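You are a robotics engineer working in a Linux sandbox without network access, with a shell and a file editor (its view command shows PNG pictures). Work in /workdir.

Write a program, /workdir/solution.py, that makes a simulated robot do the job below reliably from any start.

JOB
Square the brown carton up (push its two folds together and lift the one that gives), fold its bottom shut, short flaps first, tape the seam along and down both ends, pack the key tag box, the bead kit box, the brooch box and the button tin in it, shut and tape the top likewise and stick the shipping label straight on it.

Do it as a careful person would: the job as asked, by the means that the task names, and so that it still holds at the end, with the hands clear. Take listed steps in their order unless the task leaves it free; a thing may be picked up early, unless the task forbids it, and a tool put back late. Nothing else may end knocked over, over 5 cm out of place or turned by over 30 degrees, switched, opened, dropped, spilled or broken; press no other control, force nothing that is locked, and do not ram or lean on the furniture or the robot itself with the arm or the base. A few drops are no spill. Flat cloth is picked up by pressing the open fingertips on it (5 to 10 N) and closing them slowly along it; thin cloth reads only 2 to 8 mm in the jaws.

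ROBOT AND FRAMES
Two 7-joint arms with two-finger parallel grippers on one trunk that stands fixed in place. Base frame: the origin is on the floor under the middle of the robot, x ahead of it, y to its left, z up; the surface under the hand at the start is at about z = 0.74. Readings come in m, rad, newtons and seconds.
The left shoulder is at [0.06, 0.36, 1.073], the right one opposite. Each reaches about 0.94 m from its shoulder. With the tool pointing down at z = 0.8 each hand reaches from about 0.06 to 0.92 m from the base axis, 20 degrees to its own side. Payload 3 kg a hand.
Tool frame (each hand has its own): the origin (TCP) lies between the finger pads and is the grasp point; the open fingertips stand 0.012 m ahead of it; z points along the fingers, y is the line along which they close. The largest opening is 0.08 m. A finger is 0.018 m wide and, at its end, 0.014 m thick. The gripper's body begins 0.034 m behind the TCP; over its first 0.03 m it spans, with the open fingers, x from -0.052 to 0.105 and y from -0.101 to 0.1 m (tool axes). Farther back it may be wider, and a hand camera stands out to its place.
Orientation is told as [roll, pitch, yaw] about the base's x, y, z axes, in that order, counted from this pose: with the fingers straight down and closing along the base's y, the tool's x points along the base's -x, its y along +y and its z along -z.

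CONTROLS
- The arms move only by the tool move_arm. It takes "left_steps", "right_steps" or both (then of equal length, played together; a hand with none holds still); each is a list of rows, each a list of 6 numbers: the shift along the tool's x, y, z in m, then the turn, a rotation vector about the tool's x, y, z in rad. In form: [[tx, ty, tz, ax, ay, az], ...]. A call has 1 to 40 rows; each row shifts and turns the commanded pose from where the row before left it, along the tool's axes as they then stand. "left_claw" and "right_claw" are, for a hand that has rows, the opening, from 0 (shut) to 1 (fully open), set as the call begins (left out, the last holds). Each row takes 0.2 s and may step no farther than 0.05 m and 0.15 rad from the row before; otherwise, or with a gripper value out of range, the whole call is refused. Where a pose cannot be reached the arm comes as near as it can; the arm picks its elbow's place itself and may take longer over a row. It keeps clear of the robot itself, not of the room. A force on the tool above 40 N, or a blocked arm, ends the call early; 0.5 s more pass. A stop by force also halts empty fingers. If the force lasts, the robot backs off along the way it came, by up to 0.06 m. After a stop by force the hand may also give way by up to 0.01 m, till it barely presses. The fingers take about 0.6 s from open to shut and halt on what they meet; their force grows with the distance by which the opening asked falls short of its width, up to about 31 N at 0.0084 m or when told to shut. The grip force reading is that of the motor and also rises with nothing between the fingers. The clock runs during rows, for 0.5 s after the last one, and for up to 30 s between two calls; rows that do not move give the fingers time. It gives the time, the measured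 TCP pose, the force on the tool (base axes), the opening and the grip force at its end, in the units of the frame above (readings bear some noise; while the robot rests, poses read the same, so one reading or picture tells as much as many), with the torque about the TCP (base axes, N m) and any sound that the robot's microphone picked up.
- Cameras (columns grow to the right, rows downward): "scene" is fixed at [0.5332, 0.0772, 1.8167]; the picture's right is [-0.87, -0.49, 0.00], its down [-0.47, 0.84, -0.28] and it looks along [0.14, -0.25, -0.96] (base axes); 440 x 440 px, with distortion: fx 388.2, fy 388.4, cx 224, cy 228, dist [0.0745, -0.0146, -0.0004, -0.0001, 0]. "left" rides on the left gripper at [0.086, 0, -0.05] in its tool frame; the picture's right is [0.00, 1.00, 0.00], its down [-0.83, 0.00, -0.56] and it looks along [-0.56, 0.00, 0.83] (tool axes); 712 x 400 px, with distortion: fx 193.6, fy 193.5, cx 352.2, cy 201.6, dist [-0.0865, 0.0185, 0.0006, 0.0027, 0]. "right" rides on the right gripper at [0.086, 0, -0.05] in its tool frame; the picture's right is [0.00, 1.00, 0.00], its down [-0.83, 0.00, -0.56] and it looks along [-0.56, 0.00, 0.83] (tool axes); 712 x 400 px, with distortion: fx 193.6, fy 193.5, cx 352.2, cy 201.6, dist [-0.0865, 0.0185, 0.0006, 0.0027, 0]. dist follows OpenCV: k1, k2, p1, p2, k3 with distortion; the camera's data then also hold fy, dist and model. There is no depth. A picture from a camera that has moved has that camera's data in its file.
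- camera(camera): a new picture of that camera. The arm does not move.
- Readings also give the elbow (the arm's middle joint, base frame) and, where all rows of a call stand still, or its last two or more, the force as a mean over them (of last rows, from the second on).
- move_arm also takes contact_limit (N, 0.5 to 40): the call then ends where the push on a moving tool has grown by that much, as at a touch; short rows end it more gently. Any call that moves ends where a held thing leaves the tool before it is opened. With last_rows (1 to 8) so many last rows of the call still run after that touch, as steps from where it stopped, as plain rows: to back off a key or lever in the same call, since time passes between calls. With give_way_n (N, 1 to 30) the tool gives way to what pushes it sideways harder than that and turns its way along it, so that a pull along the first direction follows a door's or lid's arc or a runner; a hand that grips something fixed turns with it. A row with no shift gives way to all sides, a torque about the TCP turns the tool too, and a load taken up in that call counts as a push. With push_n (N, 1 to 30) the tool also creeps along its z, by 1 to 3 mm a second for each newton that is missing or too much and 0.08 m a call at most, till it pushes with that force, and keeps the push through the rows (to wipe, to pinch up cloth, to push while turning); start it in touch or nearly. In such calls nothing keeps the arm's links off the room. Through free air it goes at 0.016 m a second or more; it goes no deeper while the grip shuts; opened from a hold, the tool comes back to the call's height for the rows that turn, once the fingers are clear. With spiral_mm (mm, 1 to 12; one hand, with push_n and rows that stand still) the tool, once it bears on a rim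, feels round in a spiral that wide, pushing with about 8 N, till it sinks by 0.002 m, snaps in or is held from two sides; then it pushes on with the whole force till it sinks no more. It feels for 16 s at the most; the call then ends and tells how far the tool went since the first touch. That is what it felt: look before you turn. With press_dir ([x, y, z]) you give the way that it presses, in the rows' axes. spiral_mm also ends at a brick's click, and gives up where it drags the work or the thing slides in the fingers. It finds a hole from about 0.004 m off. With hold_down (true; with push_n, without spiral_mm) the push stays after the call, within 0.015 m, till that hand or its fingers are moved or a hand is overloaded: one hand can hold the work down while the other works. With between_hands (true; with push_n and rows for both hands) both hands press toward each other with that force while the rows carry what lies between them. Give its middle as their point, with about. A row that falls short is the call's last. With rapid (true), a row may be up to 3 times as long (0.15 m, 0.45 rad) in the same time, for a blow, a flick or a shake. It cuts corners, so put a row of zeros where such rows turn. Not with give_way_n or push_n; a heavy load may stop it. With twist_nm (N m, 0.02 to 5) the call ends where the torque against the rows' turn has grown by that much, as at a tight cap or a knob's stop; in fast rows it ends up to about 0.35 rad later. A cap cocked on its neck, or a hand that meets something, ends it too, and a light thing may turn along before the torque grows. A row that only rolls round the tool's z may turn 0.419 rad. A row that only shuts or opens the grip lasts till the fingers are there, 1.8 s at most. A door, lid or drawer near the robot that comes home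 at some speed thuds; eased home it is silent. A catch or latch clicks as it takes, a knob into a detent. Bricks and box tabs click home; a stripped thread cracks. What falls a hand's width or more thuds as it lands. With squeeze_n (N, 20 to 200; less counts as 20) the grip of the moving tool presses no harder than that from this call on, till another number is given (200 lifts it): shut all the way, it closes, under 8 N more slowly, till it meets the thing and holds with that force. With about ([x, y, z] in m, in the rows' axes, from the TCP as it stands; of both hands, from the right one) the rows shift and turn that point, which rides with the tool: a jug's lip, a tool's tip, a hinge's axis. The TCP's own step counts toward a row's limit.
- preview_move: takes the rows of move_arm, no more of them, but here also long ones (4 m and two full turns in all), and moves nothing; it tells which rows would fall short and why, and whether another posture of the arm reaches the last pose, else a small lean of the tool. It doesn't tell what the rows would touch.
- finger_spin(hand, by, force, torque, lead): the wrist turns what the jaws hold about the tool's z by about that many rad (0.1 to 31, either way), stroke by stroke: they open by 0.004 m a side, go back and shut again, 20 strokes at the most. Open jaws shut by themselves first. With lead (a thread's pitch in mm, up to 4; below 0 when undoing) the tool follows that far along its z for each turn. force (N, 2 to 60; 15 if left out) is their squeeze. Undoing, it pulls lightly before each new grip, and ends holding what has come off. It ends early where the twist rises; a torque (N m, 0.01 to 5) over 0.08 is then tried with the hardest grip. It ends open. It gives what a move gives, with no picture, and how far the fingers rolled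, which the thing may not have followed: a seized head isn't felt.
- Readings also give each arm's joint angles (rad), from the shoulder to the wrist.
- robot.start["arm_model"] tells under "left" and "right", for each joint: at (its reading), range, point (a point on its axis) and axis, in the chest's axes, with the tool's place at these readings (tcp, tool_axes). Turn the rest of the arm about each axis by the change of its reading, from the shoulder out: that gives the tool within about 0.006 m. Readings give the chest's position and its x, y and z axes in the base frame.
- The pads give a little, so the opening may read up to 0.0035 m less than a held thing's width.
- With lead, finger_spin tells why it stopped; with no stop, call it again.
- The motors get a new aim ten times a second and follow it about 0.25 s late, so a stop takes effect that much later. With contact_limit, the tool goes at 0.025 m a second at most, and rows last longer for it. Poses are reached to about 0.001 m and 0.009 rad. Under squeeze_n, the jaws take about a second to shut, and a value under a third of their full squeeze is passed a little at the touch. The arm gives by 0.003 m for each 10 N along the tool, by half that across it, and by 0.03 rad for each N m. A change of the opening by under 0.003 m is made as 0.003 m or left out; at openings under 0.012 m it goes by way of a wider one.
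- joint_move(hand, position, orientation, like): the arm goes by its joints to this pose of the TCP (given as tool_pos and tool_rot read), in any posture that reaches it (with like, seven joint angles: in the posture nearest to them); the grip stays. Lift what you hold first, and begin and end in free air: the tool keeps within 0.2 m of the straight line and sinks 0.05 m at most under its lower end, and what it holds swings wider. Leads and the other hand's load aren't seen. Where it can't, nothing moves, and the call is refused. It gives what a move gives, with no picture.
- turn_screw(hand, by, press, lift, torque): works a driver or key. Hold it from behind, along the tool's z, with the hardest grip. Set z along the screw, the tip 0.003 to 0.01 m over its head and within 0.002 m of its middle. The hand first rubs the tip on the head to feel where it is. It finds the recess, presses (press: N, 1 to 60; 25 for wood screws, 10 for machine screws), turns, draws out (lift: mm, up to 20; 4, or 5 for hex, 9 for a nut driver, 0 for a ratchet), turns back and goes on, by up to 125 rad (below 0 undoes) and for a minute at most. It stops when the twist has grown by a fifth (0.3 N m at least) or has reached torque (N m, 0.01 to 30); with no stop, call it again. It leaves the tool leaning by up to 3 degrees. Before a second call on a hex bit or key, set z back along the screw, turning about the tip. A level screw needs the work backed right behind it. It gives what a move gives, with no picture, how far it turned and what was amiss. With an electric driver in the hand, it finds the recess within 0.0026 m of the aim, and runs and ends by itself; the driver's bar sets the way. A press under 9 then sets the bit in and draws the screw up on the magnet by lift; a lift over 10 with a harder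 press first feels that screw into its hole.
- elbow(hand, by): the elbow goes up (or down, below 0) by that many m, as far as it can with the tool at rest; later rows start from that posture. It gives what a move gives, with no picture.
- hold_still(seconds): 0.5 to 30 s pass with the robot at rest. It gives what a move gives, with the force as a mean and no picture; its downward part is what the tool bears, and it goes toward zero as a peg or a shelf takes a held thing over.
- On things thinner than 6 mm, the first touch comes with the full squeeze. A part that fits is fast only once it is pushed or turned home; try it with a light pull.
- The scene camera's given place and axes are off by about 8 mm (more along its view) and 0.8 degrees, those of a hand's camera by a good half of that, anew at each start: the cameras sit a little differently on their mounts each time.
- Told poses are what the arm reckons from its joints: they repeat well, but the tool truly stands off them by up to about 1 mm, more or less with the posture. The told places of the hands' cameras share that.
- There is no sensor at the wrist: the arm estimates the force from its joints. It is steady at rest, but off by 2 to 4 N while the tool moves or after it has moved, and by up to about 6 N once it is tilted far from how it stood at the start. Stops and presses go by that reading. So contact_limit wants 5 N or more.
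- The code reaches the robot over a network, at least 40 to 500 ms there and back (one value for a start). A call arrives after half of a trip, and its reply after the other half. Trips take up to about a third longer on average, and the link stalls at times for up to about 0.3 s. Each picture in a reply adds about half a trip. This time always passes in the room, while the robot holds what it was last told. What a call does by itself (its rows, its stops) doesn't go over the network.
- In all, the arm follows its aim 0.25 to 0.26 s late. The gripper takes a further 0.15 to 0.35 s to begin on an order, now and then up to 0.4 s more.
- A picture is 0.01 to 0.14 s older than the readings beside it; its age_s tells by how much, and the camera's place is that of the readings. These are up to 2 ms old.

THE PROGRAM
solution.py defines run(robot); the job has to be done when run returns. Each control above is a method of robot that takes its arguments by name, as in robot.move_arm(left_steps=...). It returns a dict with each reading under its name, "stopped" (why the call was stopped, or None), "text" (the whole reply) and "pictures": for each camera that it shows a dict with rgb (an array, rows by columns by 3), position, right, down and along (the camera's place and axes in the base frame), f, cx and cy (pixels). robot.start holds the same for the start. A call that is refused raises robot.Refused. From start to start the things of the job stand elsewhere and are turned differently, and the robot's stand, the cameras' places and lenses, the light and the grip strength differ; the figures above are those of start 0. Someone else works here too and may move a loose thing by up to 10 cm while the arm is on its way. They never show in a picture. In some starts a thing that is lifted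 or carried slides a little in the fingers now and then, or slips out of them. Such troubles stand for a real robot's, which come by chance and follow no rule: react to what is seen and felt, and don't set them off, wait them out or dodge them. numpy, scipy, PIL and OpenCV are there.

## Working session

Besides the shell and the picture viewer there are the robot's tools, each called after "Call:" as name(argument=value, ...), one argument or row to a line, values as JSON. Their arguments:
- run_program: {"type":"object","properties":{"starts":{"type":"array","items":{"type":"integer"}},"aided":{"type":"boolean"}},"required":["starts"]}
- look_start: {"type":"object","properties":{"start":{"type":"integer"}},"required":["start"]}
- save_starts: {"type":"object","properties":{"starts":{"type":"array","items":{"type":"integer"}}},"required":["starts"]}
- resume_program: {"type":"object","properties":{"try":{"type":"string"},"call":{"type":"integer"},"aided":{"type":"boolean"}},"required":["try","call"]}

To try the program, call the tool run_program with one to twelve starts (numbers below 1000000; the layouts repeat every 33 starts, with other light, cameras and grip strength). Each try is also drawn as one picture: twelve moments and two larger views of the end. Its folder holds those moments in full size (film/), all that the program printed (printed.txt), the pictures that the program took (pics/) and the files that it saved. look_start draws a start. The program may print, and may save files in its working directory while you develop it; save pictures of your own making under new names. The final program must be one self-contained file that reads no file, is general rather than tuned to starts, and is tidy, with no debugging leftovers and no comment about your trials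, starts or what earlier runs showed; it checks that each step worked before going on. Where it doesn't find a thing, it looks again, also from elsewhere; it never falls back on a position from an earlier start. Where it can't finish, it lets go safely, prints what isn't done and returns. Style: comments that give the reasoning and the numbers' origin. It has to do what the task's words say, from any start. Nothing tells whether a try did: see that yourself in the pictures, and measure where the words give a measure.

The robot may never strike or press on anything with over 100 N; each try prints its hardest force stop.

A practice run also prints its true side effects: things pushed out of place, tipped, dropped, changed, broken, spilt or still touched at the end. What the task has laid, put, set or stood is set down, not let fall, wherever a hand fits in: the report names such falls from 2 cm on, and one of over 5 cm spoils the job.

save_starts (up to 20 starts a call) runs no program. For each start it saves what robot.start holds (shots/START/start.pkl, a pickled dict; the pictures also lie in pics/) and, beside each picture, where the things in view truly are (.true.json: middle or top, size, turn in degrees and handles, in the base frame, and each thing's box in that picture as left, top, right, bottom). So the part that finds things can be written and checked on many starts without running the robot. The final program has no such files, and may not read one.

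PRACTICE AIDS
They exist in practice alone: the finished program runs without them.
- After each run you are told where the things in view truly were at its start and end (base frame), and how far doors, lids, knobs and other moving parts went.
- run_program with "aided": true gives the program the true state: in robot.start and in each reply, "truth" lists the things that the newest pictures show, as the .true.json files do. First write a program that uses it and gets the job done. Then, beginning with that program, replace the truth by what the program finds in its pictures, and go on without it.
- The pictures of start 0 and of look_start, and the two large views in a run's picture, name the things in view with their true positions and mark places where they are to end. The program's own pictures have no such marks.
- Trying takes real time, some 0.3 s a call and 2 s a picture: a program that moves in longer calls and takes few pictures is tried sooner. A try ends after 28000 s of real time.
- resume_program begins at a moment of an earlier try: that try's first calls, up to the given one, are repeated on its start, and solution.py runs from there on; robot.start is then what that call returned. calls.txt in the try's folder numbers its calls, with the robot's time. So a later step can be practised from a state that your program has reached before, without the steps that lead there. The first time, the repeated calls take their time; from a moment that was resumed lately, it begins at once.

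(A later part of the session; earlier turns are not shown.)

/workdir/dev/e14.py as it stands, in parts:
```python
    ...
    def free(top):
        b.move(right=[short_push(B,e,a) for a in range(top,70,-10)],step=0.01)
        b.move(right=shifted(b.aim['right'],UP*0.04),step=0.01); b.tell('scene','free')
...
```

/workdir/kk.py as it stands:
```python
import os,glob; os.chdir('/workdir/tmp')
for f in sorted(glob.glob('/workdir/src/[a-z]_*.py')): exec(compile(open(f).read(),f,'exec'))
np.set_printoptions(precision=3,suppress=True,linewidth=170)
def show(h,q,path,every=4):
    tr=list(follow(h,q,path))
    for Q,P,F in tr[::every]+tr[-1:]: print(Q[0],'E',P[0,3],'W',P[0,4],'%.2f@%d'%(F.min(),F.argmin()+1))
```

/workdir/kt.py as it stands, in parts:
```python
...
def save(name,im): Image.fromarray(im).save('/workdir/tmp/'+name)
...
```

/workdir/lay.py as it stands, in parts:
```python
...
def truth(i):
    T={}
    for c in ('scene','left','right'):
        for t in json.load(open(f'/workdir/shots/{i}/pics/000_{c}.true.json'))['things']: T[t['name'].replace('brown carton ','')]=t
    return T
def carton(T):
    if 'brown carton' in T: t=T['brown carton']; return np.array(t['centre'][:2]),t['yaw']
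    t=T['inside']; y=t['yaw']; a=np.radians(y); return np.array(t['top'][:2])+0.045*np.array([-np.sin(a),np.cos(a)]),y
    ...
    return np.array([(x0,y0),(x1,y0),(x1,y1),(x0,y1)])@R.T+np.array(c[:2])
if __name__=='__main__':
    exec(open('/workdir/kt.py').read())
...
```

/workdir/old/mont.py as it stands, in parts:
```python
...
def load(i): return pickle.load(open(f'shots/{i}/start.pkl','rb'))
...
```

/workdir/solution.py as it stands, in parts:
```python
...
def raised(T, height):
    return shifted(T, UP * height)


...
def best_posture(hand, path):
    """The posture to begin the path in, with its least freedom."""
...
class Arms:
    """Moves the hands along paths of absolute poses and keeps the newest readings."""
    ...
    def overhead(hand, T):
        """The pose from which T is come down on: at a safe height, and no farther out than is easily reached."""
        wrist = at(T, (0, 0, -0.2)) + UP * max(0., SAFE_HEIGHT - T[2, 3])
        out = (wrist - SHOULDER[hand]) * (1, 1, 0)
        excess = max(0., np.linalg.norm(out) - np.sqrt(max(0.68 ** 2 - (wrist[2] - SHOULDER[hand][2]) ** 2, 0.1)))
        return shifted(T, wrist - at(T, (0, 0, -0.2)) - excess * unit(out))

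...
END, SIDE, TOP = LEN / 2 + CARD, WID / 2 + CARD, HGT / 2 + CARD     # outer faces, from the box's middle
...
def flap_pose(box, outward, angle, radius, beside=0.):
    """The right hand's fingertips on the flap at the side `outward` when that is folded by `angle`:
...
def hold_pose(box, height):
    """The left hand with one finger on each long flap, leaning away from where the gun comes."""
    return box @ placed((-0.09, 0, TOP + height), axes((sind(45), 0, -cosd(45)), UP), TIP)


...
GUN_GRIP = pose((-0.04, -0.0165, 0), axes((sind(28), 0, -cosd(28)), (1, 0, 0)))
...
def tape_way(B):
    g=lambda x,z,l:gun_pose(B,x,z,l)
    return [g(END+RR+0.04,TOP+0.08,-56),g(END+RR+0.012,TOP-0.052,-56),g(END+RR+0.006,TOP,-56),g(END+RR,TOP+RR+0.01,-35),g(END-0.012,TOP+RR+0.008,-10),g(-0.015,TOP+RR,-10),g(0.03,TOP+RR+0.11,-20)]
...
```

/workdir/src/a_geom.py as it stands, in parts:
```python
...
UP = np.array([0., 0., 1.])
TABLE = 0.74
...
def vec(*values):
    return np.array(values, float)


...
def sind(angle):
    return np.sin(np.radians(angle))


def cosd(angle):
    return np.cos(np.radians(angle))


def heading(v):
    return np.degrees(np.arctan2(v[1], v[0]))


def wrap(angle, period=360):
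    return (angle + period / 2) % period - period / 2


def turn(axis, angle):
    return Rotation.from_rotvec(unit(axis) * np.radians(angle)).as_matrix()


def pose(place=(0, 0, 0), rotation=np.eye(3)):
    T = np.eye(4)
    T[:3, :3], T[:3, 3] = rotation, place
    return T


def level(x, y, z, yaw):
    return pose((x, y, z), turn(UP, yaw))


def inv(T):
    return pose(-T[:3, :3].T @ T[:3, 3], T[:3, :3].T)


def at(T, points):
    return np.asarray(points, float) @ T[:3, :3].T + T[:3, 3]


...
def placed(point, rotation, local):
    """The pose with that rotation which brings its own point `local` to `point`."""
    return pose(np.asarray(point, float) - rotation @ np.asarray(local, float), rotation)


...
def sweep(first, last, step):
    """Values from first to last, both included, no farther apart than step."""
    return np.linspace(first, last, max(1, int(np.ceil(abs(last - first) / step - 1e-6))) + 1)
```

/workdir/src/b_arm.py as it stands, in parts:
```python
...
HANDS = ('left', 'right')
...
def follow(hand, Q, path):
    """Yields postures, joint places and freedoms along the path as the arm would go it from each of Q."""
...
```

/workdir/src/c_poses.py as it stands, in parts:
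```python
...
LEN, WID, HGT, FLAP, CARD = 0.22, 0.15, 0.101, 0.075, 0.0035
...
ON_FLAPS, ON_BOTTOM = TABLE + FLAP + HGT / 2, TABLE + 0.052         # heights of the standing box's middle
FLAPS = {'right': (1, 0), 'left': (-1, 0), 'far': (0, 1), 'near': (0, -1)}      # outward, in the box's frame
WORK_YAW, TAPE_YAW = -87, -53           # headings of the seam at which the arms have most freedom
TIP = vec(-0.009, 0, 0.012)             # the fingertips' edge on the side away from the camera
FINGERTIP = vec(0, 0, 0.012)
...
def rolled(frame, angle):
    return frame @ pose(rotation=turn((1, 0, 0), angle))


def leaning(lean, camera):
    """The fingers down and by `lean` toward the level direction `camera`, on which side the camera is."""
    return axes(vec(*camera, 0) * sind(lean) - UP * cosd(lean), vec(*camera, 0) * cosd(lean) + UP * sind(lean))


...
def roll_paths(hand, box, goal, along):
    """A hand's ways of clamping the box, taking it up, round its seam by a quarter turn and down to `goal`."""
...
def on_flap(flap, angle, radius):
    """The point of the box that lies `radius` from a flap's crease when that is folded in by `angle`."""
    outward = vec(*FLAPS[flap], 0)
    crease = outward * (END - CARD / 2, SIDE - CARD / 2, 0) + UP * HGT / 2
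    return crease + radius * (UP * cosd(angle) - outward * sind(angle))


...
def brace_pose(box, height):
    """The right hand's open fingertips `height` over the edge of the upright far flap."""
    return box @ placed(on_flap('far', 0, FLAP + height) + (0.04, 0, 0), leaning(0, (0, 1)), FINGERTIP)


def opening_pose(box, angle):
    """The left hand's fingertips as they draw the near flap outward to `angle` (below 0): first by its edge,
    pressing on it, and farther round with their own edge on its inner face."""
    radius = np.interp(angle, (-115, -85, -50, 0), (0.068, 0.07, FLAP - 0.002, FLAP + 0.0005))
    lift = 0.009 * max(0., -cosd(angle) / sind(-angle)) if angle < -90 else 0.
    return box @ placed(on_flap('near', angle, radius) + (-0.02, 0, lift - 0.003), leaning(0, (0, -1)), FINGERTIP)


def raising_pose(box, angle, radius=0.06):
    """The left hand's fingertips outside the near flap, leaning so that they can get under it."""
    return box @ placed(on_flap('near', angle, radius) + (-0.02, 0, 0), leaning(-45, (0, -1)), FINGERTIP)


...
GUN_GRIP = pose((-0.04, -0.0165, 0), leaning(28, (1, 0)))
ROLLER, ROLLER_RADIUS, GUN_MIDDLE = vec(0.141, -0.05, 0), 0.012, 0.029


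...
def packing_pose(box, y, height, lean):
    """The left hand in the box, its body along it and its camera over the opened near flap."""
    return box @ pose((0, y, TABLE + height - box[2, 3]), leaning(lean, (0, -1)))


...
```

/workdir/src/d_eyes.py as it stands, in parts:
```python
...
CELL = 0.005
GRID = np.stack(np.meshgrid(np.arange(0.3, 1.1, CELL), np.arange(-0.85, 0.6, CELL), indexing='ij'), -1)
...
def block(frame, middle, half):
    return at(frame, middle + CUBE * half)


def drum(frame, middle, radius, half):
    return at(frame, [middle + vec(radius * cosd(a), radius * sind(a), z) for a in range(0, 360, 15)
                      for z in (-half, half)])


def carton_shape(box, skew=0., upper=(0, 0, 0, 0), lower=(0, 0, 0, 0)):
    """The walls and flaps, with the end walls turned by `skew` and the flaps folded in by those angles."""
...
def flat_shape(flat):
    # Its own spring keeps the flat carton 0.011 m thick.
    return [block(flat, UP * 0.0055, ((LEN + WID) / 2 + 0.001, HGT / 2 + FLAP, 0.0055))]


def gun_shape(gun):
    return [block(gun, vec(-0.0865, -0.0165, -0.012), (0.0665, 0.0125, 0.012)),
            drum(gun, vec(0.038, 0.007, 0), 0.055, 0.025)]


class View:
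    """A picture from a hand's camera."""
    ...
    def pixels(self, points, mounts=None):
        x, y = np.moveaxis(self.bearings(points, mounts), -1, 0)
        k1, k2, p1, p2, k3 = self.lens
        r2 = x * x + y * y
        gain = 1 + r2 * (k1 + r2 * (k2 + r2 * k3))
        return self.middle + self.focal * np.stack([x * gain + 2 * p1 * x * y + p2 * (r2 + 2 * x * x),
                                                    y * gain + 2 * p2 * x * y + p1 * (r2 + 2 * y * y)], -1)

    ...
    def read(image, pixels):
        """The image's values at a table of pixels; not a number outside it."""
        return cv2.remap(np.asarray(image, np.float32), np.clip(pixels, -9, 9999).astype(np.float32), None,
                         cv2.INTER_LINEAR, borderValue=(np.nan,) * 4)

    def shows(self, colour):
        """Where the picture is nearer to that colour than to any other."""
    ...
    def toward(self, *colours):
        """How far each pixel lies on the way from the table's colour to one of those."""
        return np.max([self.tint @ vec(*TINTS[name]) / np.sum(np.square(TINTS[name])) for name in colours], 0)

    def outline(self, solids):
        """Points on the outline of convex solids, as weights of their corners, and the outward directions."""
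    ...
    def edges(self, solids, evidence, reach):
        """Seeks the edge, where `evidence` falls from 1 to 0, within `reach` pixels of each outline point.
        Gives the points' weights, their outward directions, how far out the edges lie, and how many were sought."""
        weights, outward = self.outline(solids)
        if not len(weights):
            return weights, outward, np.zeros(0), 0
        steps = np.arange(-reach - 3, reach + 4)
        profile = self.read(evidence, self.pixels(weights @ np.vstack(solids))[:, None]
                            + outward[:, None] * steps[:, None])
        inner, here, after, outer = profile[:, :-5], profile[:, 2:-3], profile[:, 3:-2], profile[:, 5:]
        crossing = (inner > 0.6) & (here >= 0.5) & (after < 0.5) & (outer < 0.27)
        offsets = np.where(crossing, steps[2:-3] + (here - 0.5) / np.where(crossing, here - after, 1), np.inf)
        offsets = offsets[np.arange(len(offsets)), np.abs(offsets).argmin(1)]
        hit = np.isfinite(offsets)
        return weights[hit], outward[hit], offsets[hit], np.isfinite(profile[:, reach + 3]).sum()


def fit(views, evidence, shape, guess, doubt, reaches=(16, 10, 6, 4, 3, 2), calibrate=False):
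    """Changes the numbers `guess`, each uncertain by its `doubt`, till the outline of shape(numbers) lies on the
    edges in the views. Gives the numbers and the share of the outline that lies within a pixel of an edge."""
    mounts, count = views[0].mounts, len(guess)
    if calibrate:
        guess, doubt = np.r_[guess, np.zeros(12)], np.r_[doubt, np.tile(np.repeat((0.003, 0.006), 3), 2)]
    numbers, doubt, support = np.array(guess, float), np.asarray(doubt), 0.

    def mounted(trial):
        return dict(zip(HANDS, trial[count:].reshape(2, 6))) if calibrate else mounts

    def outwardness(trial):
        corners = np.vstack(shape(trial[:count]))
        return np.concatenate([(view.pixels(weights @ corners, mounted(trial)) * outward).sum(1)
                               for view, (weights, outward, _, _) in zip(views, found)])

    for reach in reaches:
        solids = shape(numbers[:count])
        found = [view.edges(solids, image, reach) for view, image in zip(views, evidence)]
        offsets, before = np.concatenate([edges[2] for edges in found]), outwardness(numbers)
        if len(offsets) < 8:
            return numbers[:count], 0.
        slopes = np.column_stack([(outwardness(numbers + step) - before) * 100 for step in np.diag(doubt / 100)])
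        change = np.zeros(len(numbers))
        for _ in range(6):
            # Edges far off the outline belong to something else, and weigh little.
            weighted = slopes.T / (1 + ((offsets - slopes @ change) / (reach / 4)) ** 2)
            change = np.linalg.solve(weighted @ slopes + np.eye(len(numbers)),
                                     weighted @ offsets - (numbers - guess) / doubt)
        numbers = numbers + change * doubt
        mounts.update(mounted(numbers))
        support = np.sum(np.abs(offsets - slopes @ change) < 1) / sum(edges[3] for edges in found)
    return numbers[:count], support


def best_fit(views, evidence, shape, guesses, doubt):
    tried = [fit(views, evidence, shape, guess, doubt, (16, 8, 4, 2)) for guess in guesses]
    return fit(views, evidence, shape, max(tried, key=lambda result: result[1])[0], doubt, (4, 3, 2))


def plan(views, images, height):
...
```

```bash
cd /workdir && python3 - <<'EOF'
import re
p='src/d_eyes.py'; s=open(p).read()
s=s.replace('''    # Its own spring keeps the flat carton 0.011 m thick.
    return [block(flat, UP * 0.0055, ((LEN + WID) / 2 + 0.001, HGT / 2 + FLAP, 0.0055))]
''','''    """The walls, and the flaps, which are a little narrower. Its own spring keeps it 0.011 m thick."""
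    return [block(flat, UP * 0.0055, ((LEN + WID) / 2 + beyond, half, 0.0055))
            for beyond, half in ((0.002, HGT / 2), (-0.001, HGT / 2 + FLAP))]
''')
s=s.replace('''        crossing = (inner > 0.6) & (here >= 0.5) & (after < 0.5) & (outer < 0.27)
        offsets = np.where(crossing, steps[2:-3] + (here - 0.5) / np.where(crossing, here - after, 1), np.inf)
''','''        half = np.maximum(inner, here) / 2 + outer / 2
        crossing = (inner > 0.6) & (here >= half) & (after < half) & (outer < 0.27 * np.maximum(inner, 1))
        offsets = np.where(crossing, steps[2:-3] + (here - half) / np.where(crossing, here - after, 1), np.inf)
''')
a=s.index('def fit(')
s=s[:a]+'''def fit(views, evidence, shape, guess, doubt, reaches=(16, 10, 6, 4, 3, 2), calibrate=False):
    """Changes the numbers `guess`, each uncertain by its `doubt`, till the outline of shape(numbers) lies on the
    edges in the views. Gives the numbers and the share of the outline that lies within a pixel of an edge.
    One more number is fitted, the fringe that blur adds to an outline, and on demand the cameras' mounts."""
    mounts, count = views[0].mounts, len(guess)
    mount_doubt = np.tile(np.repeat((0.003, 0.006), 3), 2 * calibrate)
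    guess, doubt = np.r_[guess, 0 * mount_doubt, 0], np.r_[doubt, mount_doubt, 0.2]
    numbers, support = guess, 0.

    def mounted(trial):
        return dict(zip(HANDS, trial[count:-1].reshape(2, 6))) if calibrate else mounts

    def outwardness(trial):
        corners = np.vstack(shape(trial[:count]))
        return trial[-1] + np.concatenate([(view.pixels(weights @ corners, mounted(trial)) * outward).sum(1)
                                           for view, (weights, outward, _, _) in zip(views, found)])

    for reach in reaches:
        solids = shape(numbers[:count])
        found = [view.edges(solids, image, reach) for view, image in zip(views, evidence)]
        offsets, before = np.concatenate([edges[2] for edges in found]) - numbers[-1], outwardness(numbers)
        if len(offsets) < 8:
            return numbers[:count], 0.
        slopes = np.column_stack([(outwardness(numbers + step) - before) * 100 for step in np.diag(doubt / 100)])
        change = np.zeros(len(numbers))
        for _ in range(6):
            # Edges far off the outline belong to something else, and weigh little.
            weighted = slopes.T / (1 + ((offsets - slopes @ change) / (reach / 4)) ** 2)
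            change = np.linalg.solve(weighted @ slopes + np.eye(len(numbers)),
                                     weighted @ offsets - (numbers - guess) / doubt)
        numbers = numbers + change * doubt
        mounts.update(mounted(numbers))
        support = np.sum(np.abs(offsets - slopes @ change) < 1) / sum(edges[3] for edges in found)
    return numbers[:count], support


def best_fit(views, evidence, shape, guesses, doubt):
    tried = [fit(views, evidence, shape, guess, doubt, (16, 8, 4, 2)) for guess in guesses]
    return fit(views, evidence, shape, max(tried, key=lambda result: result[1])[0], doubt, (4, 3, 2))


def share_of(views, colours, height):
    """For each place of GRID at that height, the share of the views that show one of the colours there."""
    layers = np.array([view.read(np.any([view.shows(colour) for colour in colours], 0),
                                 view.pixels(np.insert(GRID, 2, height, 2))) for view in views])
    return np.nansum(layers, 0) / np.maximum(np.isfinite(layers).sum(0), 1)


def find_table(views):
    """The places of GRID on the table, with or without low things on them, as far back as it is free."""
    bare = share_of(views, ('table', 'brown', 'red', 'orange'), TABLE) > 0.45
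    bare = ndimage.binary_opening(bare, iterations=3)
    top = ndimage.binary_fill_holes(ndimage.binary_closing(np.pad(bare, 12), iterations=12))[12:-12, 12:-12]
    parts = ndimage.label(top)[0]
    return parts == np.bincount(parts[top]).argmax()


def spot(views, table, colour, height, size):
    """The place over the table where a patch of that size shows most of that colour."""
    score = ndimage.gaussian_filter(share_of(views, [colour], height) * table, 0.4 * size / CELL)
    return GRID[np.unravel_index(score.argmax(), score.shape)]


def located(views, evidence, shape, height, guesses, least, calibrate=False):
    """The level pose at that height in which a rigid shape fits the views, or None if it has less support."""
    def placed_shape(numbers):
        return shape(level(*numbers[:2], height, numbers[2]))
    numbers, support = best_fit(views, evidence, placed_shape, guesses, (0.03, 0.03, 20))
    if calibrate and support > 0.1:
        numbers, support = fit(views, evidence, placed_shape, numbers, (0.03, 0.03, 20), calibrate=True)
    return level(*numbers[:2], height, numbers[2]) if support >= least else None


def find_flat(views, table, calibrate=False):
    place = spot(views, table, 'brown', TABLE + 0.01, 0.25)
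    flat = located(views, [view.toward('brown') for view in views], flat_shape, TABLE,
                   [(*place, yaw) for yaw in range(-180, 0, 15)], 0.3, calibrate)
    if flat is None:
        return None

    # The dark slits between the upper flaps lie a short wall's width from the fold that gives.
    def slit_light(frame):
        points = at(frame, [[((WID - LEN) / 2 + x, y, 0.012) for x in sweep(-0.005, 0.005, 0.001)]
                            for y in (-0.11, -0.09, -0.07, 0.07, 0.09, 0.11)])
        lines = np.vstack([view.read(view.light, view.pixels(points)) for view in views])
        return np.nanmean(lines.min(1) / lines.max(1))
    return min((flat, flat @ level(0, 0, 0, 180)), key=slit_light)


def find_good(views, table, name):
    colour, half = GOODS[name]
    place = spot(views, table, colour, TABLE + 1.6 * half[2], 2 * half[0])
    if name == 'button tin':
        # The tin's side mirrors the table; only the yellow paper on its lid stands out.
        return located(views, [view.toward(colour) for view in views],
                       lambda tin: [drum(tin, UP * half[2], 0.0235, 0.0003)], TABLE + half[2], [(*place, 0)], 0.5)
    return located(views, [np.linalg.norm(view.tint, axis=2) / 0.24 for view in views],
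                   lambda good: [block(good, 0, half)], TABLE + half[2],
                   [(*place, yaw) for yaw in range(-90, 90, 20)], 0.4)


def find_gun(views, table):
    roll = spot(views, table, 'orange', TABLE + 0.04, 0.11)
    guesses = [(*(roll - (turn(UP, yaw) @ ROLL)[:2]), yaw) for yaw in range(-180, 180, 15)]
    return located(views, [1.3 * view.toward('red', 'orange') for view in views], gun_shape, TABLE + GUN_MIDDLE,
                   guesses, 0.3)


def find_label(views, table):
    """The label on its feeder, with x running from the end that juts out."""
    white, black = (share_of(views, [colour], LABEL_HEIGHT) for colour in ('white', 'black'))
    score = ndimage.gaussian_filter(white * table, 0.025 / CELL) * ndimage.gaussian_filter(black, 0.045 / CELL) ** 2
    place = GRID[np.unravel_index(score.argmax(), score.shape)]
    # Closing the print up leaves a blank sheet, and the feeder has a third of the paper's brightness.
    sheets = [ndimage.grey_closing(view.light, 3) for view in views]
    evidence = [(sheet / ndimage.maximum_filter(sheet, 15) - 0.33) / 0.67 for sheet in sheets]
    label = located(views, evidence, lambda frame: [block(frame, 0, (*LABEL, 0.0002))], LABEL_HEIGHT,
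                    [(*place, yaw) for yaw in range(-90, 90, 15)], 0.4)
    if label is None:
        return None

    def light_beyond(frame):
        points = at(frame, [[(x, y, -0.004) for x in sweep(0.062, 0.08, 0.003)] for y in (-0.04, 0, 0.04)])
        return np.nanmean([view.read(view.light, view.pixels(points)) for view in views])
    return min((label, label @ level(0, 0, 0, 180)), key=light_beyond)


def find_carton(views, frame_of, guess, upper, lower):
    """The squared-up carton near the level pose `guess`; frame_of(level pose, skew) gives the box's frame.
    Gives the level pose, the skew and the upper flaps' angles, or None."""
    def shape(numbers):
        return carton_shape(frame_of(level(*numbers[:2], guess[2, 3], numbers[2]), numbers[3]), numbers[3],
                            numbers[4:], lower)
    evidence, doubt = [view.toward('brown') for view in views], (0.03, 0.03, 15, 8, 5, 5, 5, 5)
    first = np.r_[guess[:2, 3], heading(guess[:3, 0]), 0, upper]
    numbers, support = fit(views, evidence, shape, first, doubt)
    if support < 0.4:
        shifts = [(x, y, 0, 0, 0, 0, 0, 0) for x in sweep(-0.1, 0.1, 0.05) for y in sweep(-0.1, 0.1, 0.05)]
        numbers, support = best_fit(views, evidence, shape, first + np.array(shifts), doubt)
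    return (level(*numbers[:2], guess[2, 3], numbers[2]), numbers[3], numbers[4:]) if support >= 0.3 else None
'''
s=s.replace("drum(gun, vec(0.038, 0.007, 0), 0.055, 0.025)","drum(gun, ROLL, ROLL_RADIUS, 0.025)")
open(p,'w').write(s)

p='src/c_poses.py'; s=open(p).read()
s=s.replace('''TIP = vec(-0.009''','''# Each of the goods has its colour and its half sizes; the fingers close along its y.
GOODS = {'bead kit box': ('purple', vec(0.0425, 0.024, 0.017)), 'brooch box': ('pink', vec(0.025, 0.03, 0.016)),
         'key tag box': ('green', vec(0.045, 0.0225, 0.014)), 'button tin': ('yellow', vec(0.0255, 0.0255, 0.014))}
LABEL, LABEL_HEIGHT = vec(0.057, 0.038), TABLE + 0.075      # its half sizes, and where it lies on the feeder
TIP = vec(-0.009''')
s=s.replace('''ROLLER, ROLLER_RADIUS, GUN_MIDDLE = vec(0.141, -0.05, 0), 0.012, 0.029''','''ROLLER, ROLLER_RADIUS, GUN_MIDDLE = vec(0.141, -0.05, 0), 0.012, 0.029
ROLL, ROLL_RADIUS = vec(0.038, 0.007, 0), 0.055''')
s=s.replace("leaning(-45, (0, -1)), FINGERTIP)","leaning(-30, (0, -1)), FINGERTIP)")
s+='''

def grasp_pose(name, spin, offset, depth, lean=0., tilt=0.):
    """The left hand on one of the goods, in its frame: `offset` from its middle toward the camera, with the
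    fingertips `depth` under its top."""
    rotation = turn((1, 0, 0), tilt) @ leaning(lean, (-1, 0))
    return level(0, 0, 0, spin) @ pose((-offset, 0, GOODS[name][1][2] + FINGERTIP[2] - depth), rotation)


def view_pose(target, azimuth, distance=0.42, lean=20):
    """A hand whose camera looks at the target from that far, toward `azimuth`. The target is 12 degrees over
    the picture's middle, where the fingers don't hide it."""
    ahead = vec(cosd(azimuth), sind(azimuth), 0)
    eye = target - distance * (ahead * sind(lean + 22) - UP * cosd(lean + 22))
    return placed(eye, leaning(-lean, -ahead[:2]), (0.086, 0, -0.05))


def hand_points(opening):
    """Points on the outside of fingers, body, camera and wrist, in the tool's frame."""
    fingers = [(x, side * (opening / 2 + y), z) for x in (-0.01, 0.01) for side in (-1, 1)
               for y, z in ((0, 0.012), (0.014, 0.012), (0.02, -0.01), (0.026, -0.03))]
    body = [(x, y, z) for x, z in ((-0.032, -0.034), (0.032, -0.034), (-0.032, -0.1), (0.032, -0.1))
            for y in sweep(-0.1, 0.1, 0.025)]
    camera = [(x, y, z) for x, z in ((-0.052, -0.045), (0.065, -0.056), (0.101, -0.056), (0.11, -0.075))
              for y in (-0.025, 0, 0.025)]
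    wrist = [(0.05 * cosd(a), 0.05 * sind(a), z) for a in range(0, 360, 45) for z in (-0.13, -0.19, -0.25)]
    return np.array(fingers + body + camera + wrist)


def clearance(points, things):
    """How far the points keep from things that are given as boxes, by their frames and half sizes."""
    return min(np.min((np.abs(at(inv(frame), points)) - half).max(-1)) for frame, half in things)
'''
open(p,'w').write(s)
EOF
cat > tmp/c2.py <<'EOF'
exec(open('/workdir/kk.py').read())
import pickle,json,sys,time
sys.path.insert(0,'/workdir'); from lay import truth,carton
from PIL import Image
_loc=located; sup=[0]
_bf=best_fit
def best_fit(*a):
    r=_bf(*a); sup[0]=r[1]; return r
ims=[]
def err(F,c,yaw,per):
    return 'NONE s%.2f'%sup[0] if F is None else '%.0f %.0f %.0f s%.2f'%(*(1000*(F[:2,3]-c[:2])),wrap(heading(F[:3,0])-yaw,per),sup[0])
for i in map(int,sys.argv[1:]):
    S=pickle.load(open(f'/workdir/shots/{i}/start.pkl','rb')); T=truth(i); t0=time.time()
    mounts={h:np.zeros(6) for h in HANDS}; V=[View(h,S['pictures'][h],mounts) for h in HANDS]
    c,y=carton(T); C=level(*c,0.75,y)@pose((0.075,0,0)); tab=find_table(V); ims.append(tab[::-1,::-1].astype(np.uint8)*255)
    out='%d flat '%i+err(find_flat(V[1:],tab),C[:3,3],y,360)
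    for name in GOODS:
        F=find_good(V[:1],tab,name)
        if name in T: out+='|'+name[:3]+' '+err(F,T[name]['centre'],T[name]['yaw']+90*('bro' in name),180 if 'tin' not in name else 1)
    F=find_label(V[:1],tab); t=T['shipping label']; out+='|lab '+err(F,t['centre'],t['yaw']+90,360)
    F=find_gun(V[1:],tab); t=T.get('red tape gun'); out+='|gun '+(err(F,t['centre'],t['yaw'],360) if t else 'none' if F is None else '%.0f'%heading(F[:3,0]))
    print(out)
ims+=[ims[0]*0]*(-len(ims)%6); Image.fromarray(np.vstack([np.hstack(ims[i:i+6]) for i in range(0,len(ims),6)])).save('a.png')
EOF
python3 tmp/c2.py $(seq 0 17)
```

```text
0 flat 5 -1 0 s0.79|bea -1 1 -0 s0.85|bro -0 2 -1 s1.00|key -0 1 -1 s0.97|but 0 2 0 s1.00|lab NONE s0.30|gun 137
1 flat 3 -7 -0 s0.73|bea -1 -2 -0 s0.98|bro -2 -2 -0 s0.97|key NONE s0.24|but -1 -1 -0 s1.00|lab NONE s0.30|gun 6 -6 4 s0.47
2 flat 1 -9 1 s0.64|bea 4 4 -0 s0.93|bro 11 -0 -4 s0.92|key NONE s0.27|but 6 -5 0 s1.00|lab NONE s0.35|gun 13
3 flat -1 -5 1 s0.65|bea -2 -9 -0 s0.90|bro 1 -9 -1 s1.00|key NONE s0.27|but 1 -11 0 s1.00|lab NONE s0.21|gun 68 4 135 s0.51
4 flat 6 2 -1 s0.63|bea 2 -2 0 s0.83|bro 5 -7 -0 s1.00|key 1 -5 -1 s0.91|but 4 -3 0 s1.00|lab NONE s0.24|gun 2 -4 4 s0.47
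5 flat -4 2 1 s0.68|bea 1 -3 -1 s0.94|bro 1 -0 1 s1.00|key NONE s0.00|but -1 -1 -0 s1.00|lab NONE s0.27|gun 70 5 140 s0.51
6 flat -0 -2 -0 s0.81|bea 1 0 -0 s0.90|bro -1 -0 0 s0.97|key NONE s0.27|but 1 2 -0 s1.00|lab NONE s0.12|gun 1
7 flat 11 1 -0 s0.47|bea -5 1 1 s0.93|bro -4 2 2 s0.89|key NONE s0.00|but -4 0 -0 s1.00|lab NONE s0.23|gun 0 1 2 s0.56
8 flat -4 -11 -1 s0.75|bea 1 3 -0 s1.00|bro 0 2 -0 s0.83|key NONE s0.00|but -0 5 0 s1.00|lab NONE s0.31|gun 136
9 flat 0 1 -0 s0.97|bea 2 -1 0 s1.00|bro 6 -1 1 s0.77|key NONE s0.27|but 2 -6 -0 s1.00|lab NONE s0.22|gun 70 4 134 s0.60
10 flat 5 -3 -1 s0.73|bea -11 -24 89 s0.45|bro -6 -1 1 s0.79|key NONE s0.28|but -5 -2 0 s1.00|lab NONE s0.28|gun 18
11 flat 2 -4 0 s0.69|bea 2 1 1 s1.00|bro 1 2 -1 s1.00|key 1 -1 0 s0.98|but 0 0 0 s1.00|lab NONE s0.00|gun 4
12 flat 4 -0 1 s0.72|bea -4 -0 0 s0.86|bro -4 -0 0 s0.92|key NONE s0.00|but -6 2 -0 s0.92|lab NONE s0.24|gun 1
13 flat -5 -3 0 s0.80|bea 2 -7 1 s0.79|bro NONE s0.36|key NONE s0.00|but -1 -10 -0 s1.00|lab NONE s0.27|gun 152
14 flat -7 3 -1 s0.79|bea -4 1 -0 s0.98|bro -2 1 1 s0.87|key NONE s0.00|but -3 -0 0 s1.00|lab NONE s0.19|gun 159
15 flat -5 -5 0 s0.79|bea -5 2 0 s0.96|bro -4 2 -1 s1.00|key NONE s0.00|but -4 0 -0 s1.00|lab NONE s0.31|gun 137
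16 flat -6 -1 -0 s0.62|bea 3 -0 1 s0.92|bro 3 -0 2 s1.00|key NONE s0.00|but 3 -0 0 s0.96|lab NONE s0.33|gun 66 -12 135 s0.61
17 flat 2 -10 0 s0.71|bea -3 -3 -0 s0.92|bro -3 -2 0 s1.00|key -3 -2 0 s0.95|but -5 -1 -0 s1.00|lab NONE s0.28|gun 12
```

```bash
cd /workdir && cat > tmp/c4.py <<'EOF'
exec(open('/workdir/kk.py').read())
import pickle,sys
sys.path.insert(0,'/workdir'); from lay import truth,carton
from PIL import Image
def overlay(v,ev,solids,pad=15,scale=4):
    uv=v.pixels(np.vstack(solids)); x0,y0=np.maximum(uv.min(0).astype(int)-pad,0); x1,y1=uv.max(0).astype(int)+pad
    b=cv2.applyColorMap(np.clip(ev*200,0,255).astype(np.uint8),cv2.COLORMAP_TURBO)[y0:y1,x0:x1,::-1]
    b=cv2.resize(b,None,fx=scale,fy=scale,interpolation=0)
    for p in v.pixels(v.outline(solids)[0]@np.vstack(solids)): cv2.circle(b,tuple(((p+0.5-(x0,y0))*scale).astype(int)),2,(255,255,255),-1)
    return b
def sheet(ims,cols,name='a.png'):
    h=max(i.shape[0] for i in ims); w=max(i.shape[1] for i in ims); o=np.zeros((h*((len(ims)+cols-1)//cols),w*cols,3),np.uint8)
    for k,i in enumerate(ims): o[h*(k//cols):h*(k//cols)+i.shape[0],w*(k%cols):w*(k%cols)+i.shape[1]]=i
    Image.fromarray(o).save(name)
if __name__=='__main__':
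  ims=[]
  for i in (7,9):
    S=pickle.load(open(f'/workdir/shots/{i}/start.pkl','rb')); T=truth(i)
    mounts={h:np.zeros(6) for h in HANDS}; V=[View(h,S['pictures'][h],mounts) for h in HANDS]
    t=T['red tape gun']; ims.append(overlay(V[1],1.3*V[1].toward('red','orange'),gun_shape(level(*t['centre'][:2],TABLE+GUN_MIDDLE,t['yaw'])),scale=2)); print(t)
    t=T['shipping label']; s=ndimage.grey_closing(V[0].light,3)
    ims.append(overlay(V[0],(s/ndimage.maximum_filter(s,15)-0.33)/0.67,[block(level(*t['centre'],t['yaw']+90),0,(*LABEL,0.0002))]))
    tab=find_table(V); ims.append(np.dstack([tab*120,share_of(V[:1],['green'],0.76)*255,share_of(V[:1],['black'],0.815)*255])[::-1,::-1].astype(np.uint8).repeat(2,0).repeat(2,1))
  sheet(ims,3)
EOF
python3 tmp/c4.py
```

```text
{'name': 'red tape gun', 'centre': [0.69, -0.386, 0.769], 'size': [0.307, 0.125, 0.058], 'yaw': 27.0, 'tilt': 0, 'foot_top_z': [0.74, 0.798], 'handles': [[0.615, -0.444, 0.769]], 'box': [160, 167, 282, 266]}
{'name': 'red tape gun', 'centre': [0.641, -0.468, 0.769], 'size': [0.307, 0.125, 0.058], 'yaw': 16.0, 'tilt': 0, 'foot_top_z': [0.74, 0.798], 'handles': [[0.556, -0.51, 0.769]], 'box': [163, 107, 275, 250]}
```

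View /workdir/tmp/a.png

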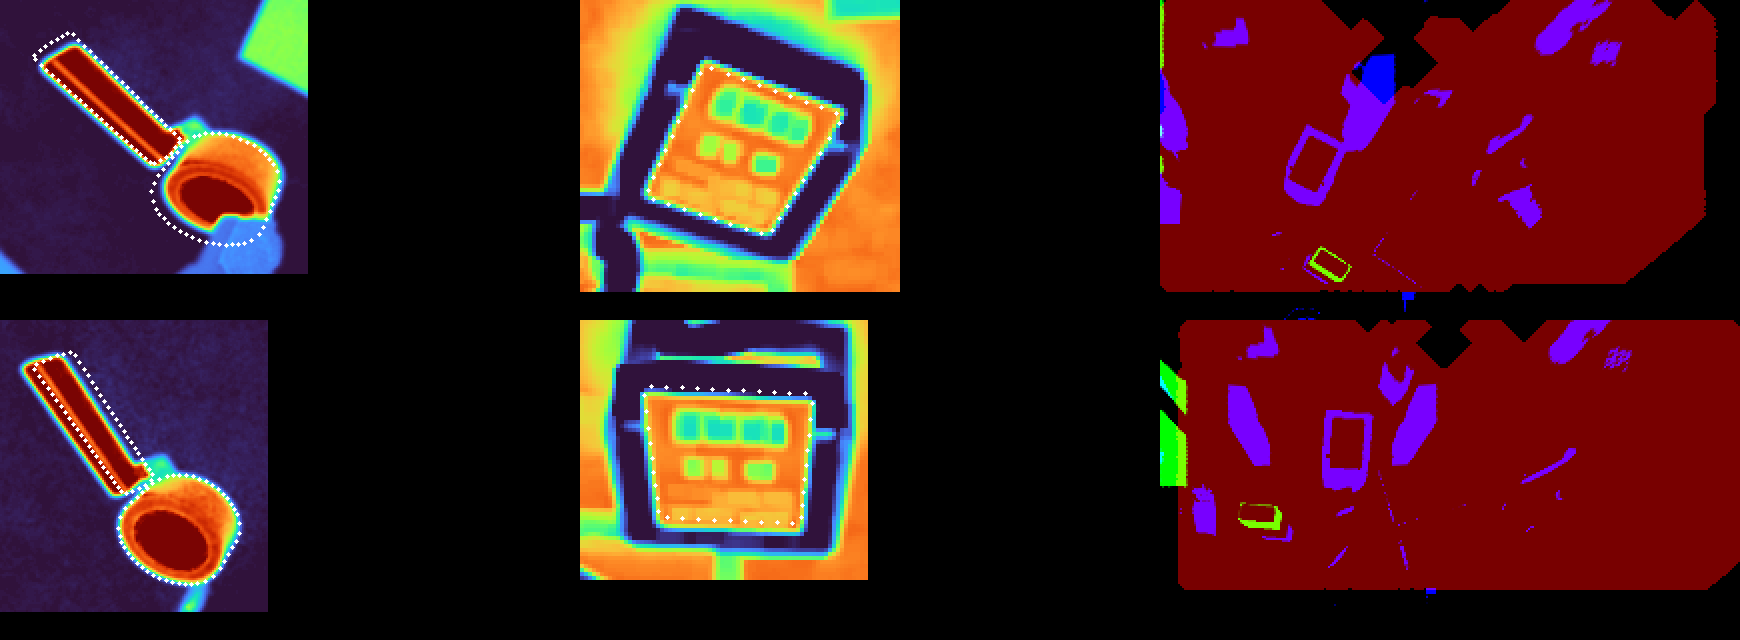

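```bash
cd /workdir && python3 - <<'EOF'
p='src/d_eyes.py'; s=open(p).read()
a=s.index("        inner, here, after, outer = profile"); b=s.index("        offsets = np.where(crossing")
s=s[:a]+'''        stretch = np.lib.stride_tricks.sliding_window_view(profile, 6, 1)
        inner, here, after, outer = stretch[..., :3].max(2), stretch[..., 2], stretch[..., 3], stretch[..., 3:].min(2)
        half = (inner + outer) / 2
        crossing = (inner > 0.65) & (here >= half) & (after < half) & (outer < 0.25 * np.maximum(inner, 1))
'''+s[b:]
a=s.index("def share_of("); b=s.index("def find_table")
s=s[:a]+'''def share_of(views, colours, height):
    """For each place of GRID at that height, the share of the views that show one of the colours there."""
    layers = []
    for view in views:
        pixels = view.pixels(np.insert(GRID, 2, height, 2))
        aside, down = np.moveaxis((pixels - view.middle) / view.focal, -1, 0)
        hidden = (down > 0.28) & (np.abs(aside) > 0.28) | (down > 0.8)      # by the open fingers, by the hand
        layers.append(np.where(hidden, np.nan, view.read(np.any([view.shows(name) for name in colours], 0), pixels)))
    return np.nansum(layers, 0) / np.maximum(np.isfinite(layers).sum(0), 1)


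'''+s[b:]
a=s.index("def spot("); b=s.index("def located")
s=s[:a]+'''def patches(views, colour, height, size):
    return ndimage.gaussian_filter(share_of(views, [colour], height), 0.4 * size / CELL)


def peaks(score, table):
    """The two or three places over the table that score best."""
    tops = (score == ndimage.maximum_filter(score, 15)) & table
    best = np.argsort(-score[tops])[:3]
    return [place for place, value in zip(GRID[tops][best], score[tops][best]) if value >= 0.2 * score[tops].max()]


'''+s[b:]
s=s.replace('''    numbers, support = best_fit(views, evidence, placed_shape, guesses, (0.03, 0.03, 20))
''','''    if not guesses:
        return None
    numbers, support = best_fit(views, evidence, placed_shape, guesses, (0.03, 0.03, 20))
''')
s=s.replace('''    place = spot(views, table, 'brown', TABLE + 0.01, 0.25)
''','''    places = peaks(patches(views, 'brown', TABLE + 0.01, 0.25), table)[:1]
''').replace("[(*place, yaw) for yaw in range(-180, 0, 15)]","[(*place, yaw) for place in places for yaw in range(-180, 0, 15)]")
s=s.replace('''    place = spot(views, table, colour, TABLE + 1.6 * half[2], 2 * half[0])
''','''    places = peaks(patches(views, colour, TABLE + 1.6 * half[2], 2 * half[0]), table)
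''').replace('''        return located(views, [view.toward(colour) for view in views],
                       lambda tin: [drum(tin, UP * half[2], 0.0235, 0.0003)], TABLE + half[2], [(*place, 0)], 0.5)''','''        return located(views, [view.toward(colour) for view in views],
                       lambda tin: [drum(tin, UP * half[2], 0.0235, 0.0003)], TABLE + half[2],
                       [(*place, 0) for place in places[:1]], 0.5)''').replace("[(*place, yaw) for yaw in range(-90, 90, 20)]","[(*place, yaw) for place in places for yaw in range(-90, 90, 20)]")
s=s.replace('''    roll = spot(views, table, 'orange', TABLE + 0.04, 0.11)
    guesses = [(*(roll - (turn(UP, yaw) @ ROLL)[:2]), yaw) for yaw in range(-180, 180, 15)]
''','''    rolls = peaks(patches(views, 'orange', TABLE + 0.04, 0.11) * patches(views, 'red', TABLE + 0.055, 0.07), table)
    guesses = [(*(roll - (turn(UP, yaw) @ ROLL)[:2]), yaw) for roll in rolls[:1] for yaw in range(-180, 180, 15)]
''')
a=s.index("    white, black = (share_of"); b=s.index("    # Closing the print")
s=s[:a]+'''    places = peaks(patches(views, 'white', LABEL_HEIGHT, 0.06) * patches(views, 'black', LABEL_HEIGHT, 0.11) ** 2, table)
'''+s[b:]
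s=s.replace("[(*place, yaw) for yaw in range(-90, 90, 15)]","[(*place, yaw) for place in places for yaw in range(-90, 90, 15)]")
s=s.replace("vec(-0.0865, -0.0165, -0.012), (0.0665, 0.0125, 0.012)","vec(-0.0865, -0.0165, 0), (0.0665, 0.011, 0.014)")
open(p,'w').write(s)
EOF
python3 tmp/c2.py $(seq 0 11)
```

```text
0 flat 5 -1 0 s0.79|bea -1 1 -1 s0.91|bro -0 2 -0 s1.00|key -0 1 -1 s1.00|but 0 2 0 s1.00|lab -2 2 -0 s0.89|gun -4
1 flat 3 -7 -0 s0.73|bea -1 -2 -0 s1.00|bro -2 -1 -0 s1.00|key 0 -2 -0 s1.00|but -1 -1 -0 s1.00|lab -3 -2 179 s1.00|gun 4 -2 1 s0.66
2 flat 1 -9 1 s0.63|bea 4 4 -0 s0.91|bro 11 -1 -3 s0.88|key 2 -3 -0 s0.87|but 6 -5 0 s1.00|lab 11 -5 -180 s0.52|gun 10
3 flat -1 -5 1 s0.63|bea -2 -9 -1 s0.90|bro 1 -9 -1 s1.00|key 1 -10 -1 s1.00|but 1 -11 0 s1.00|lab 0 -12 179 s0.98|gun -3 -4 2 s0.78
4 flat 6 2 -1 s0.63|bea 2 -2 0 s0.83|bro 5 -7 -0 s1.00|key 1 -5 -1 s0.91|but 4 -3 0 s1.00|lab 4 -6 179 s0.83|gun 4 2 0 s0.65
5 flat -4 2 1 s0.67|bea 1 -3 -1 s0.91|bro 1 -0 1 s1.00|key -1 -3 -0 s1.00|but -1 -1 -0 s1.00|lab NONE s0.00|gun -3 2 2 s0.78
6 flat -0 -2 -0 s0.80|bea 1 0 -0 s0.96|bro -1 -0 0 s0.97|key -0 1 -0 s0.97|but 1 2 -0 s1.00|lab -6 1 180 s0.97|gun -2
7 flat 11 1 -0 s0.47|bea -5 1 0 s1.00|bro -3 2 2 s1.00|key -5 0 0 s1.00|but -4 0 -0 s1.00|lab -3 1 -180 s1.00|gun -4 6 -3 s0.37
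8 flat -4 -11 -1 s0.75|bea 1 3 -0 s1.00|bro 0 2 -0 s0.86|key 1 6 -0 s0.98|but -0 5 0 s1.00|lab -5 5 -1 s0.87|gun -2
9 flat 0 1 -0 s0.96|bea 2 -1 0 s1.00|bro 6 -1 1 s0.77|key 2 3 1 s1.00|but 2 -5 0 s1.00|lab 5 -1 -180 s0.94|gun -1 -1 0 s0.84
10 flat 5 -3 -1 s0.72|bea -11 -24 89 s0.47|bro -6 -1 1 s0.87|key -8 -2 0 s0.89|but -5 -2 0 s1.00|lab -4 -1 -0 s0.94|gun 14
11 flat 2 -4 0 s0.69|bea 2 1 1 s1.00|bro 1 2 -1 s1.00|key 1 -1 0 s1.00|but 0 0 0 s1.00|lab 3 1 -180 s1.00|gun 2
```

```bash
cd /workdir && cat > tmp/k6.py <<'EOF'
exec(open('/workdir/kk.py').read())
import sys
def fr(h,opts): return max(best_posture(h,[Arms.overhead(h,p[0])]+p)[1] for p in opts)
def site(x,y,yaw):
    o={}; C=level(x,y,TABLE,WORK_YAW); U=level(x,y,ON_FLAPS,yaw); B=level(x,y,ON_BOTTOM,yaw); ly=rolled(raised(C,SIDE),90)
    for n,(a,b,al) in dict(R0=(ly,U,0.02),RA=(rolled(U,180),ly,-0.02),RB=(ly,B,0.035)).items():
        o[n]=tuple(fr(h,roll_paths(h,a,b,al)) for h in HANDS)
    o['flap']=tuple(fr('right',[[flap_pose(X,f,a) for f in FLAPS for a in (0,90)]]) for X in (U,B))
    o['tape']=tuple(fr('right',[[T@GUN_GRIP for T in tape_way(X)]]) for X in (U,B))
    o['hold']=(fr('left',[[hold_pose(B,0)]]),fr('right',[[brace_pose(B,0)]]))
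    o['lid']=(fr('left',[[opening_pose(B,a) for a in (0,-60,-125)]]),fr('left',[[raising_pose(B,a) for a in (-100,-40,50)]]))
    o['pack']=(fr('left',[[packing_pose(B,-0.02,0.22,8),packing_pose(B,0,0.05,8),packing_pose(B,-0.045,0.05,12)]]),)
    return o
for x,y in ((0.62,-0.11),(0.56,-0.08),(0.66,-0.08)):
    for yaw in (-87,-75,-65,-53):
        print(x,y,yaw,' '.join(k+' '+'/'.join('%.1f'%u for u in v) for k,v in site(x,y,yaw).items()),flush=True)
EOF
python3 tmp/k6.py; for n in 070 071 072 073 074; do f=$(ls -d runs/${n}_*|head -1)/solution.py; awk '/^def run\(robot\)/{p=1} p' $f | grep -n -i "spin\|Proxy" | cut -c1-200; done
```

```text
0.62 -0.11 -87 R0 0.6/0.6 RA 0.6/0.6 RB 0.6/0.6 flap 0.3/0.3 tape 0.1/-0.0 hold 0.5/0.9 lid 0.8/0.1 pack 0.6
0.62 -0.11 -75 R0 0.6/0.6 RA 0.1/0.6 RB 0.6/0.5 flap 0.2/0.2 tape 0.1/-0.1 hold 0.4/0.8 lid 0.6/0.1 pack 0.7
0.62 -0.11 -65 R0 0.6/0.5 RA 0.5/0.6 RB 0.6/0.4 flap 0.1/0.2 tape 0.2/-0.0 hold 0.6/0.8 lid 0.5/0.0 pack 0.7
0.62 -0.11 -53 R0 0.3/-5.8 RA 0.1/0.4 RB 0.2/-8.3 flap 0.1/0.1 tape 0.7/0.7 hold 0.6/0.7 lid 0.5/0.0 pack 0.7
0.56 -0.08 -87 R0 0.6/0.6 RA 0.6/0.6 RB 0.6/0.6 flap 0.4/0.4 tape 0.1/-0.0 hold 0.4/0.9 lid 0.7/-0.0 pack 0.8
0.56 -0.08 -75 R0 0.6/0.6 RA 0.4/0.6 RB 0.6/0.6 flap 0.3/0.4 tape 0.1/0.1 hold 0.5/0.9 lid 0.5/-0.0 pack 0.8
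0.56 -0.08 -65 R0 0.6/0.6 RA 0.4/0.6 RB 0.5/0.5 flap 0.2/0.2 tape 0.1/0.0 hold 0.6/0.9 lid 0.5/-0.0 pack 0.8
0.56 -0.08 -53 R0 0.3/0.5 RA 0.0/0.6 RB 0.3/0.3 flap 0.1/0.1 tape 0.2/0.0 hold 0.3/0.7 lid 0.3/-0.1 pack 0.6
0.66 -0.08 -87 R0 0.6/0.6 RA 0.6/0.6 RB 0.6/0.6 flap 0.3/0.3 tape 0.1/-0.1 hold 0.6/0.8 lid 0.8/0.3 pack 0.5
0.66 -0.08 -75 R0 0.6/0.6 RA 0.3/0.6 RB 0.6/0.5 flap 0.3/0.4 tape 0.4/0.2 hold 0.5/0.7 lid 0.7/0.2 pack 0.5
0.66 -0.08 -65 R0 0.6/-0.0 RA 0.5/0.6 RB 0.6/-2.3 flap 0.2/0.2 tape 0.3/0.2 hold 0.5/0.7 lid 0.7/0.2 pack 0.6
0.66 -0.08 -53 R0 0.4/-29.6 RA 0.2/-0.9 RB 0.4/-64.1 flap 0.2/0.1 tape 0.6/0.7 hold 0.6/0.6 lid 0.4/0.1 pack 0.6
2:    r=Proxy(robot,86); b=Arms(r)
6:    spin_box(r,b,B,goal,-53-heading(B[:3,0])); 
2:    r=Proxy(robot,86); b=Arms(r)
6:    spin_box(r,b,B,goal,-53-heading(B[:3,0])); 
2:    r=Proxy(robot,118); b=Arms(r)
14:        b.move({'right':g(END+(RR-p)*cosd(a),TOP+(RR-p)*sind(a),l0+(-20-l0)*a/90)},step=0.004,spin=3,dwell=2)
16:    b.move({'right':g(END-0.04,TOP+RR-p,-10)},step=0.006,spin=3,dwell=2)
17:    b.move({'right':g(0.02,TOP+RR-p,-10)},step=0.008,spin=3,dwell=2); r.tell('left')
18:    b.move({'right':g(-0.03,TOP+RR-p,-10)},step=0.008,spin=3,dwell=2); r.tell('left')
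20:        b.move({'right':g(-0.03,TOP+RR-p,l)},step=0.008,spin=3,dwell=2); log('l',l)
2:    r=Proxy(robot,118); b=Arms(r)
6:        b.move({'right':gun_pose(B,x,z,l)},step=0.005,spin=3,**k)
2:    r=Proxy(robot,118); b=Arms(r)
11:    spin_box(r,b,B,B,-180)
```

```bash
cd /workdir && cat > tmp/k7.py <<'EOF'
exec(open('/workdir/kk.py').read())
for x,y in ((0.62,-0.11),(0.56,-0.08)):
  B=level(x,y,ON_BOTTOM,-87)
  for lean,yaw,cam in ((-30,0,-1),(-30,20,-1),(-20,0,-1),(-20,20,-1),(30,0,1)):
    P=[B@placed(on_flap('near',a,0.06),leaning(lean,(cam*sind(yaw),cam*cosd(yaw))),FINGERTIP) for a in (-100,-40,50)]
    for h in HANDS:
      P2=[Arms.overhead(h,P[0])]+P; q,f=best_posture(h,P2); F=np.array([F[0] for _,_,F in follow(h,q,P2)])
      print(x,lean,yaw,cam,h,'%.2f'%f,F.min(0).argmin(),'row',F.min(1).argmin(),'/',len(F),end=' | ')
    print()
EOF
python3 tmp/k7.py
```

```text
0.62 -30 0 -1 left 0.23 6 row 13 / 22 | 0.62 -30 0 -1 right 0.21 6 row 13 / 22 | 
0.62 -30 20 -1 left 0.39 6 row 13 / 22 | 0.62 -30 20 -1 right -0.02 6 row 13 / 22 | 
0.62 -20 0 -1 left 0.43 6 row 13 / 22 | 0.62 -20 0 -1 right 0.43 6 row 13 / 22 | 
0.62 -20 20 -1 left 0.65 10 row 0 / 22 | 0.62 -20 20 -1 right 0.49 3 row 10 / 22 | 
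0.62 30 0 1 left 0.61 10 row 0 / 22 | 0.62 30 0 1 right 0.46 3 row 7 / 22 | 
0.56 -30 0 -1 left -0.02 6 row 13 / 22 | 0.56 -30 0 -1 right 0.03 6 row 13 / 22 | 
0.56 -30 20 -1 left 0.32 6 row 13 / 22 | 0.56 -30 20 -1 right 0.01 6 row 13 / 22 | 
0.56 -20 0 -1 left 0.20 7 row 13 / 22 | 0.56 -20 0 -1 right 0.36 3 row 10 / 22 | 
0.56 -20 20 -1 left 0.45 10 row 0 / 22 | 0.56 -20 20 -1 right 0.40 7 row 13 / 22 | 
0.56 30 0 1 left 0.35 10 row 0 / 22 | 0.56 30 0 1 right 0.34 3 row 6 / 22 | 
```

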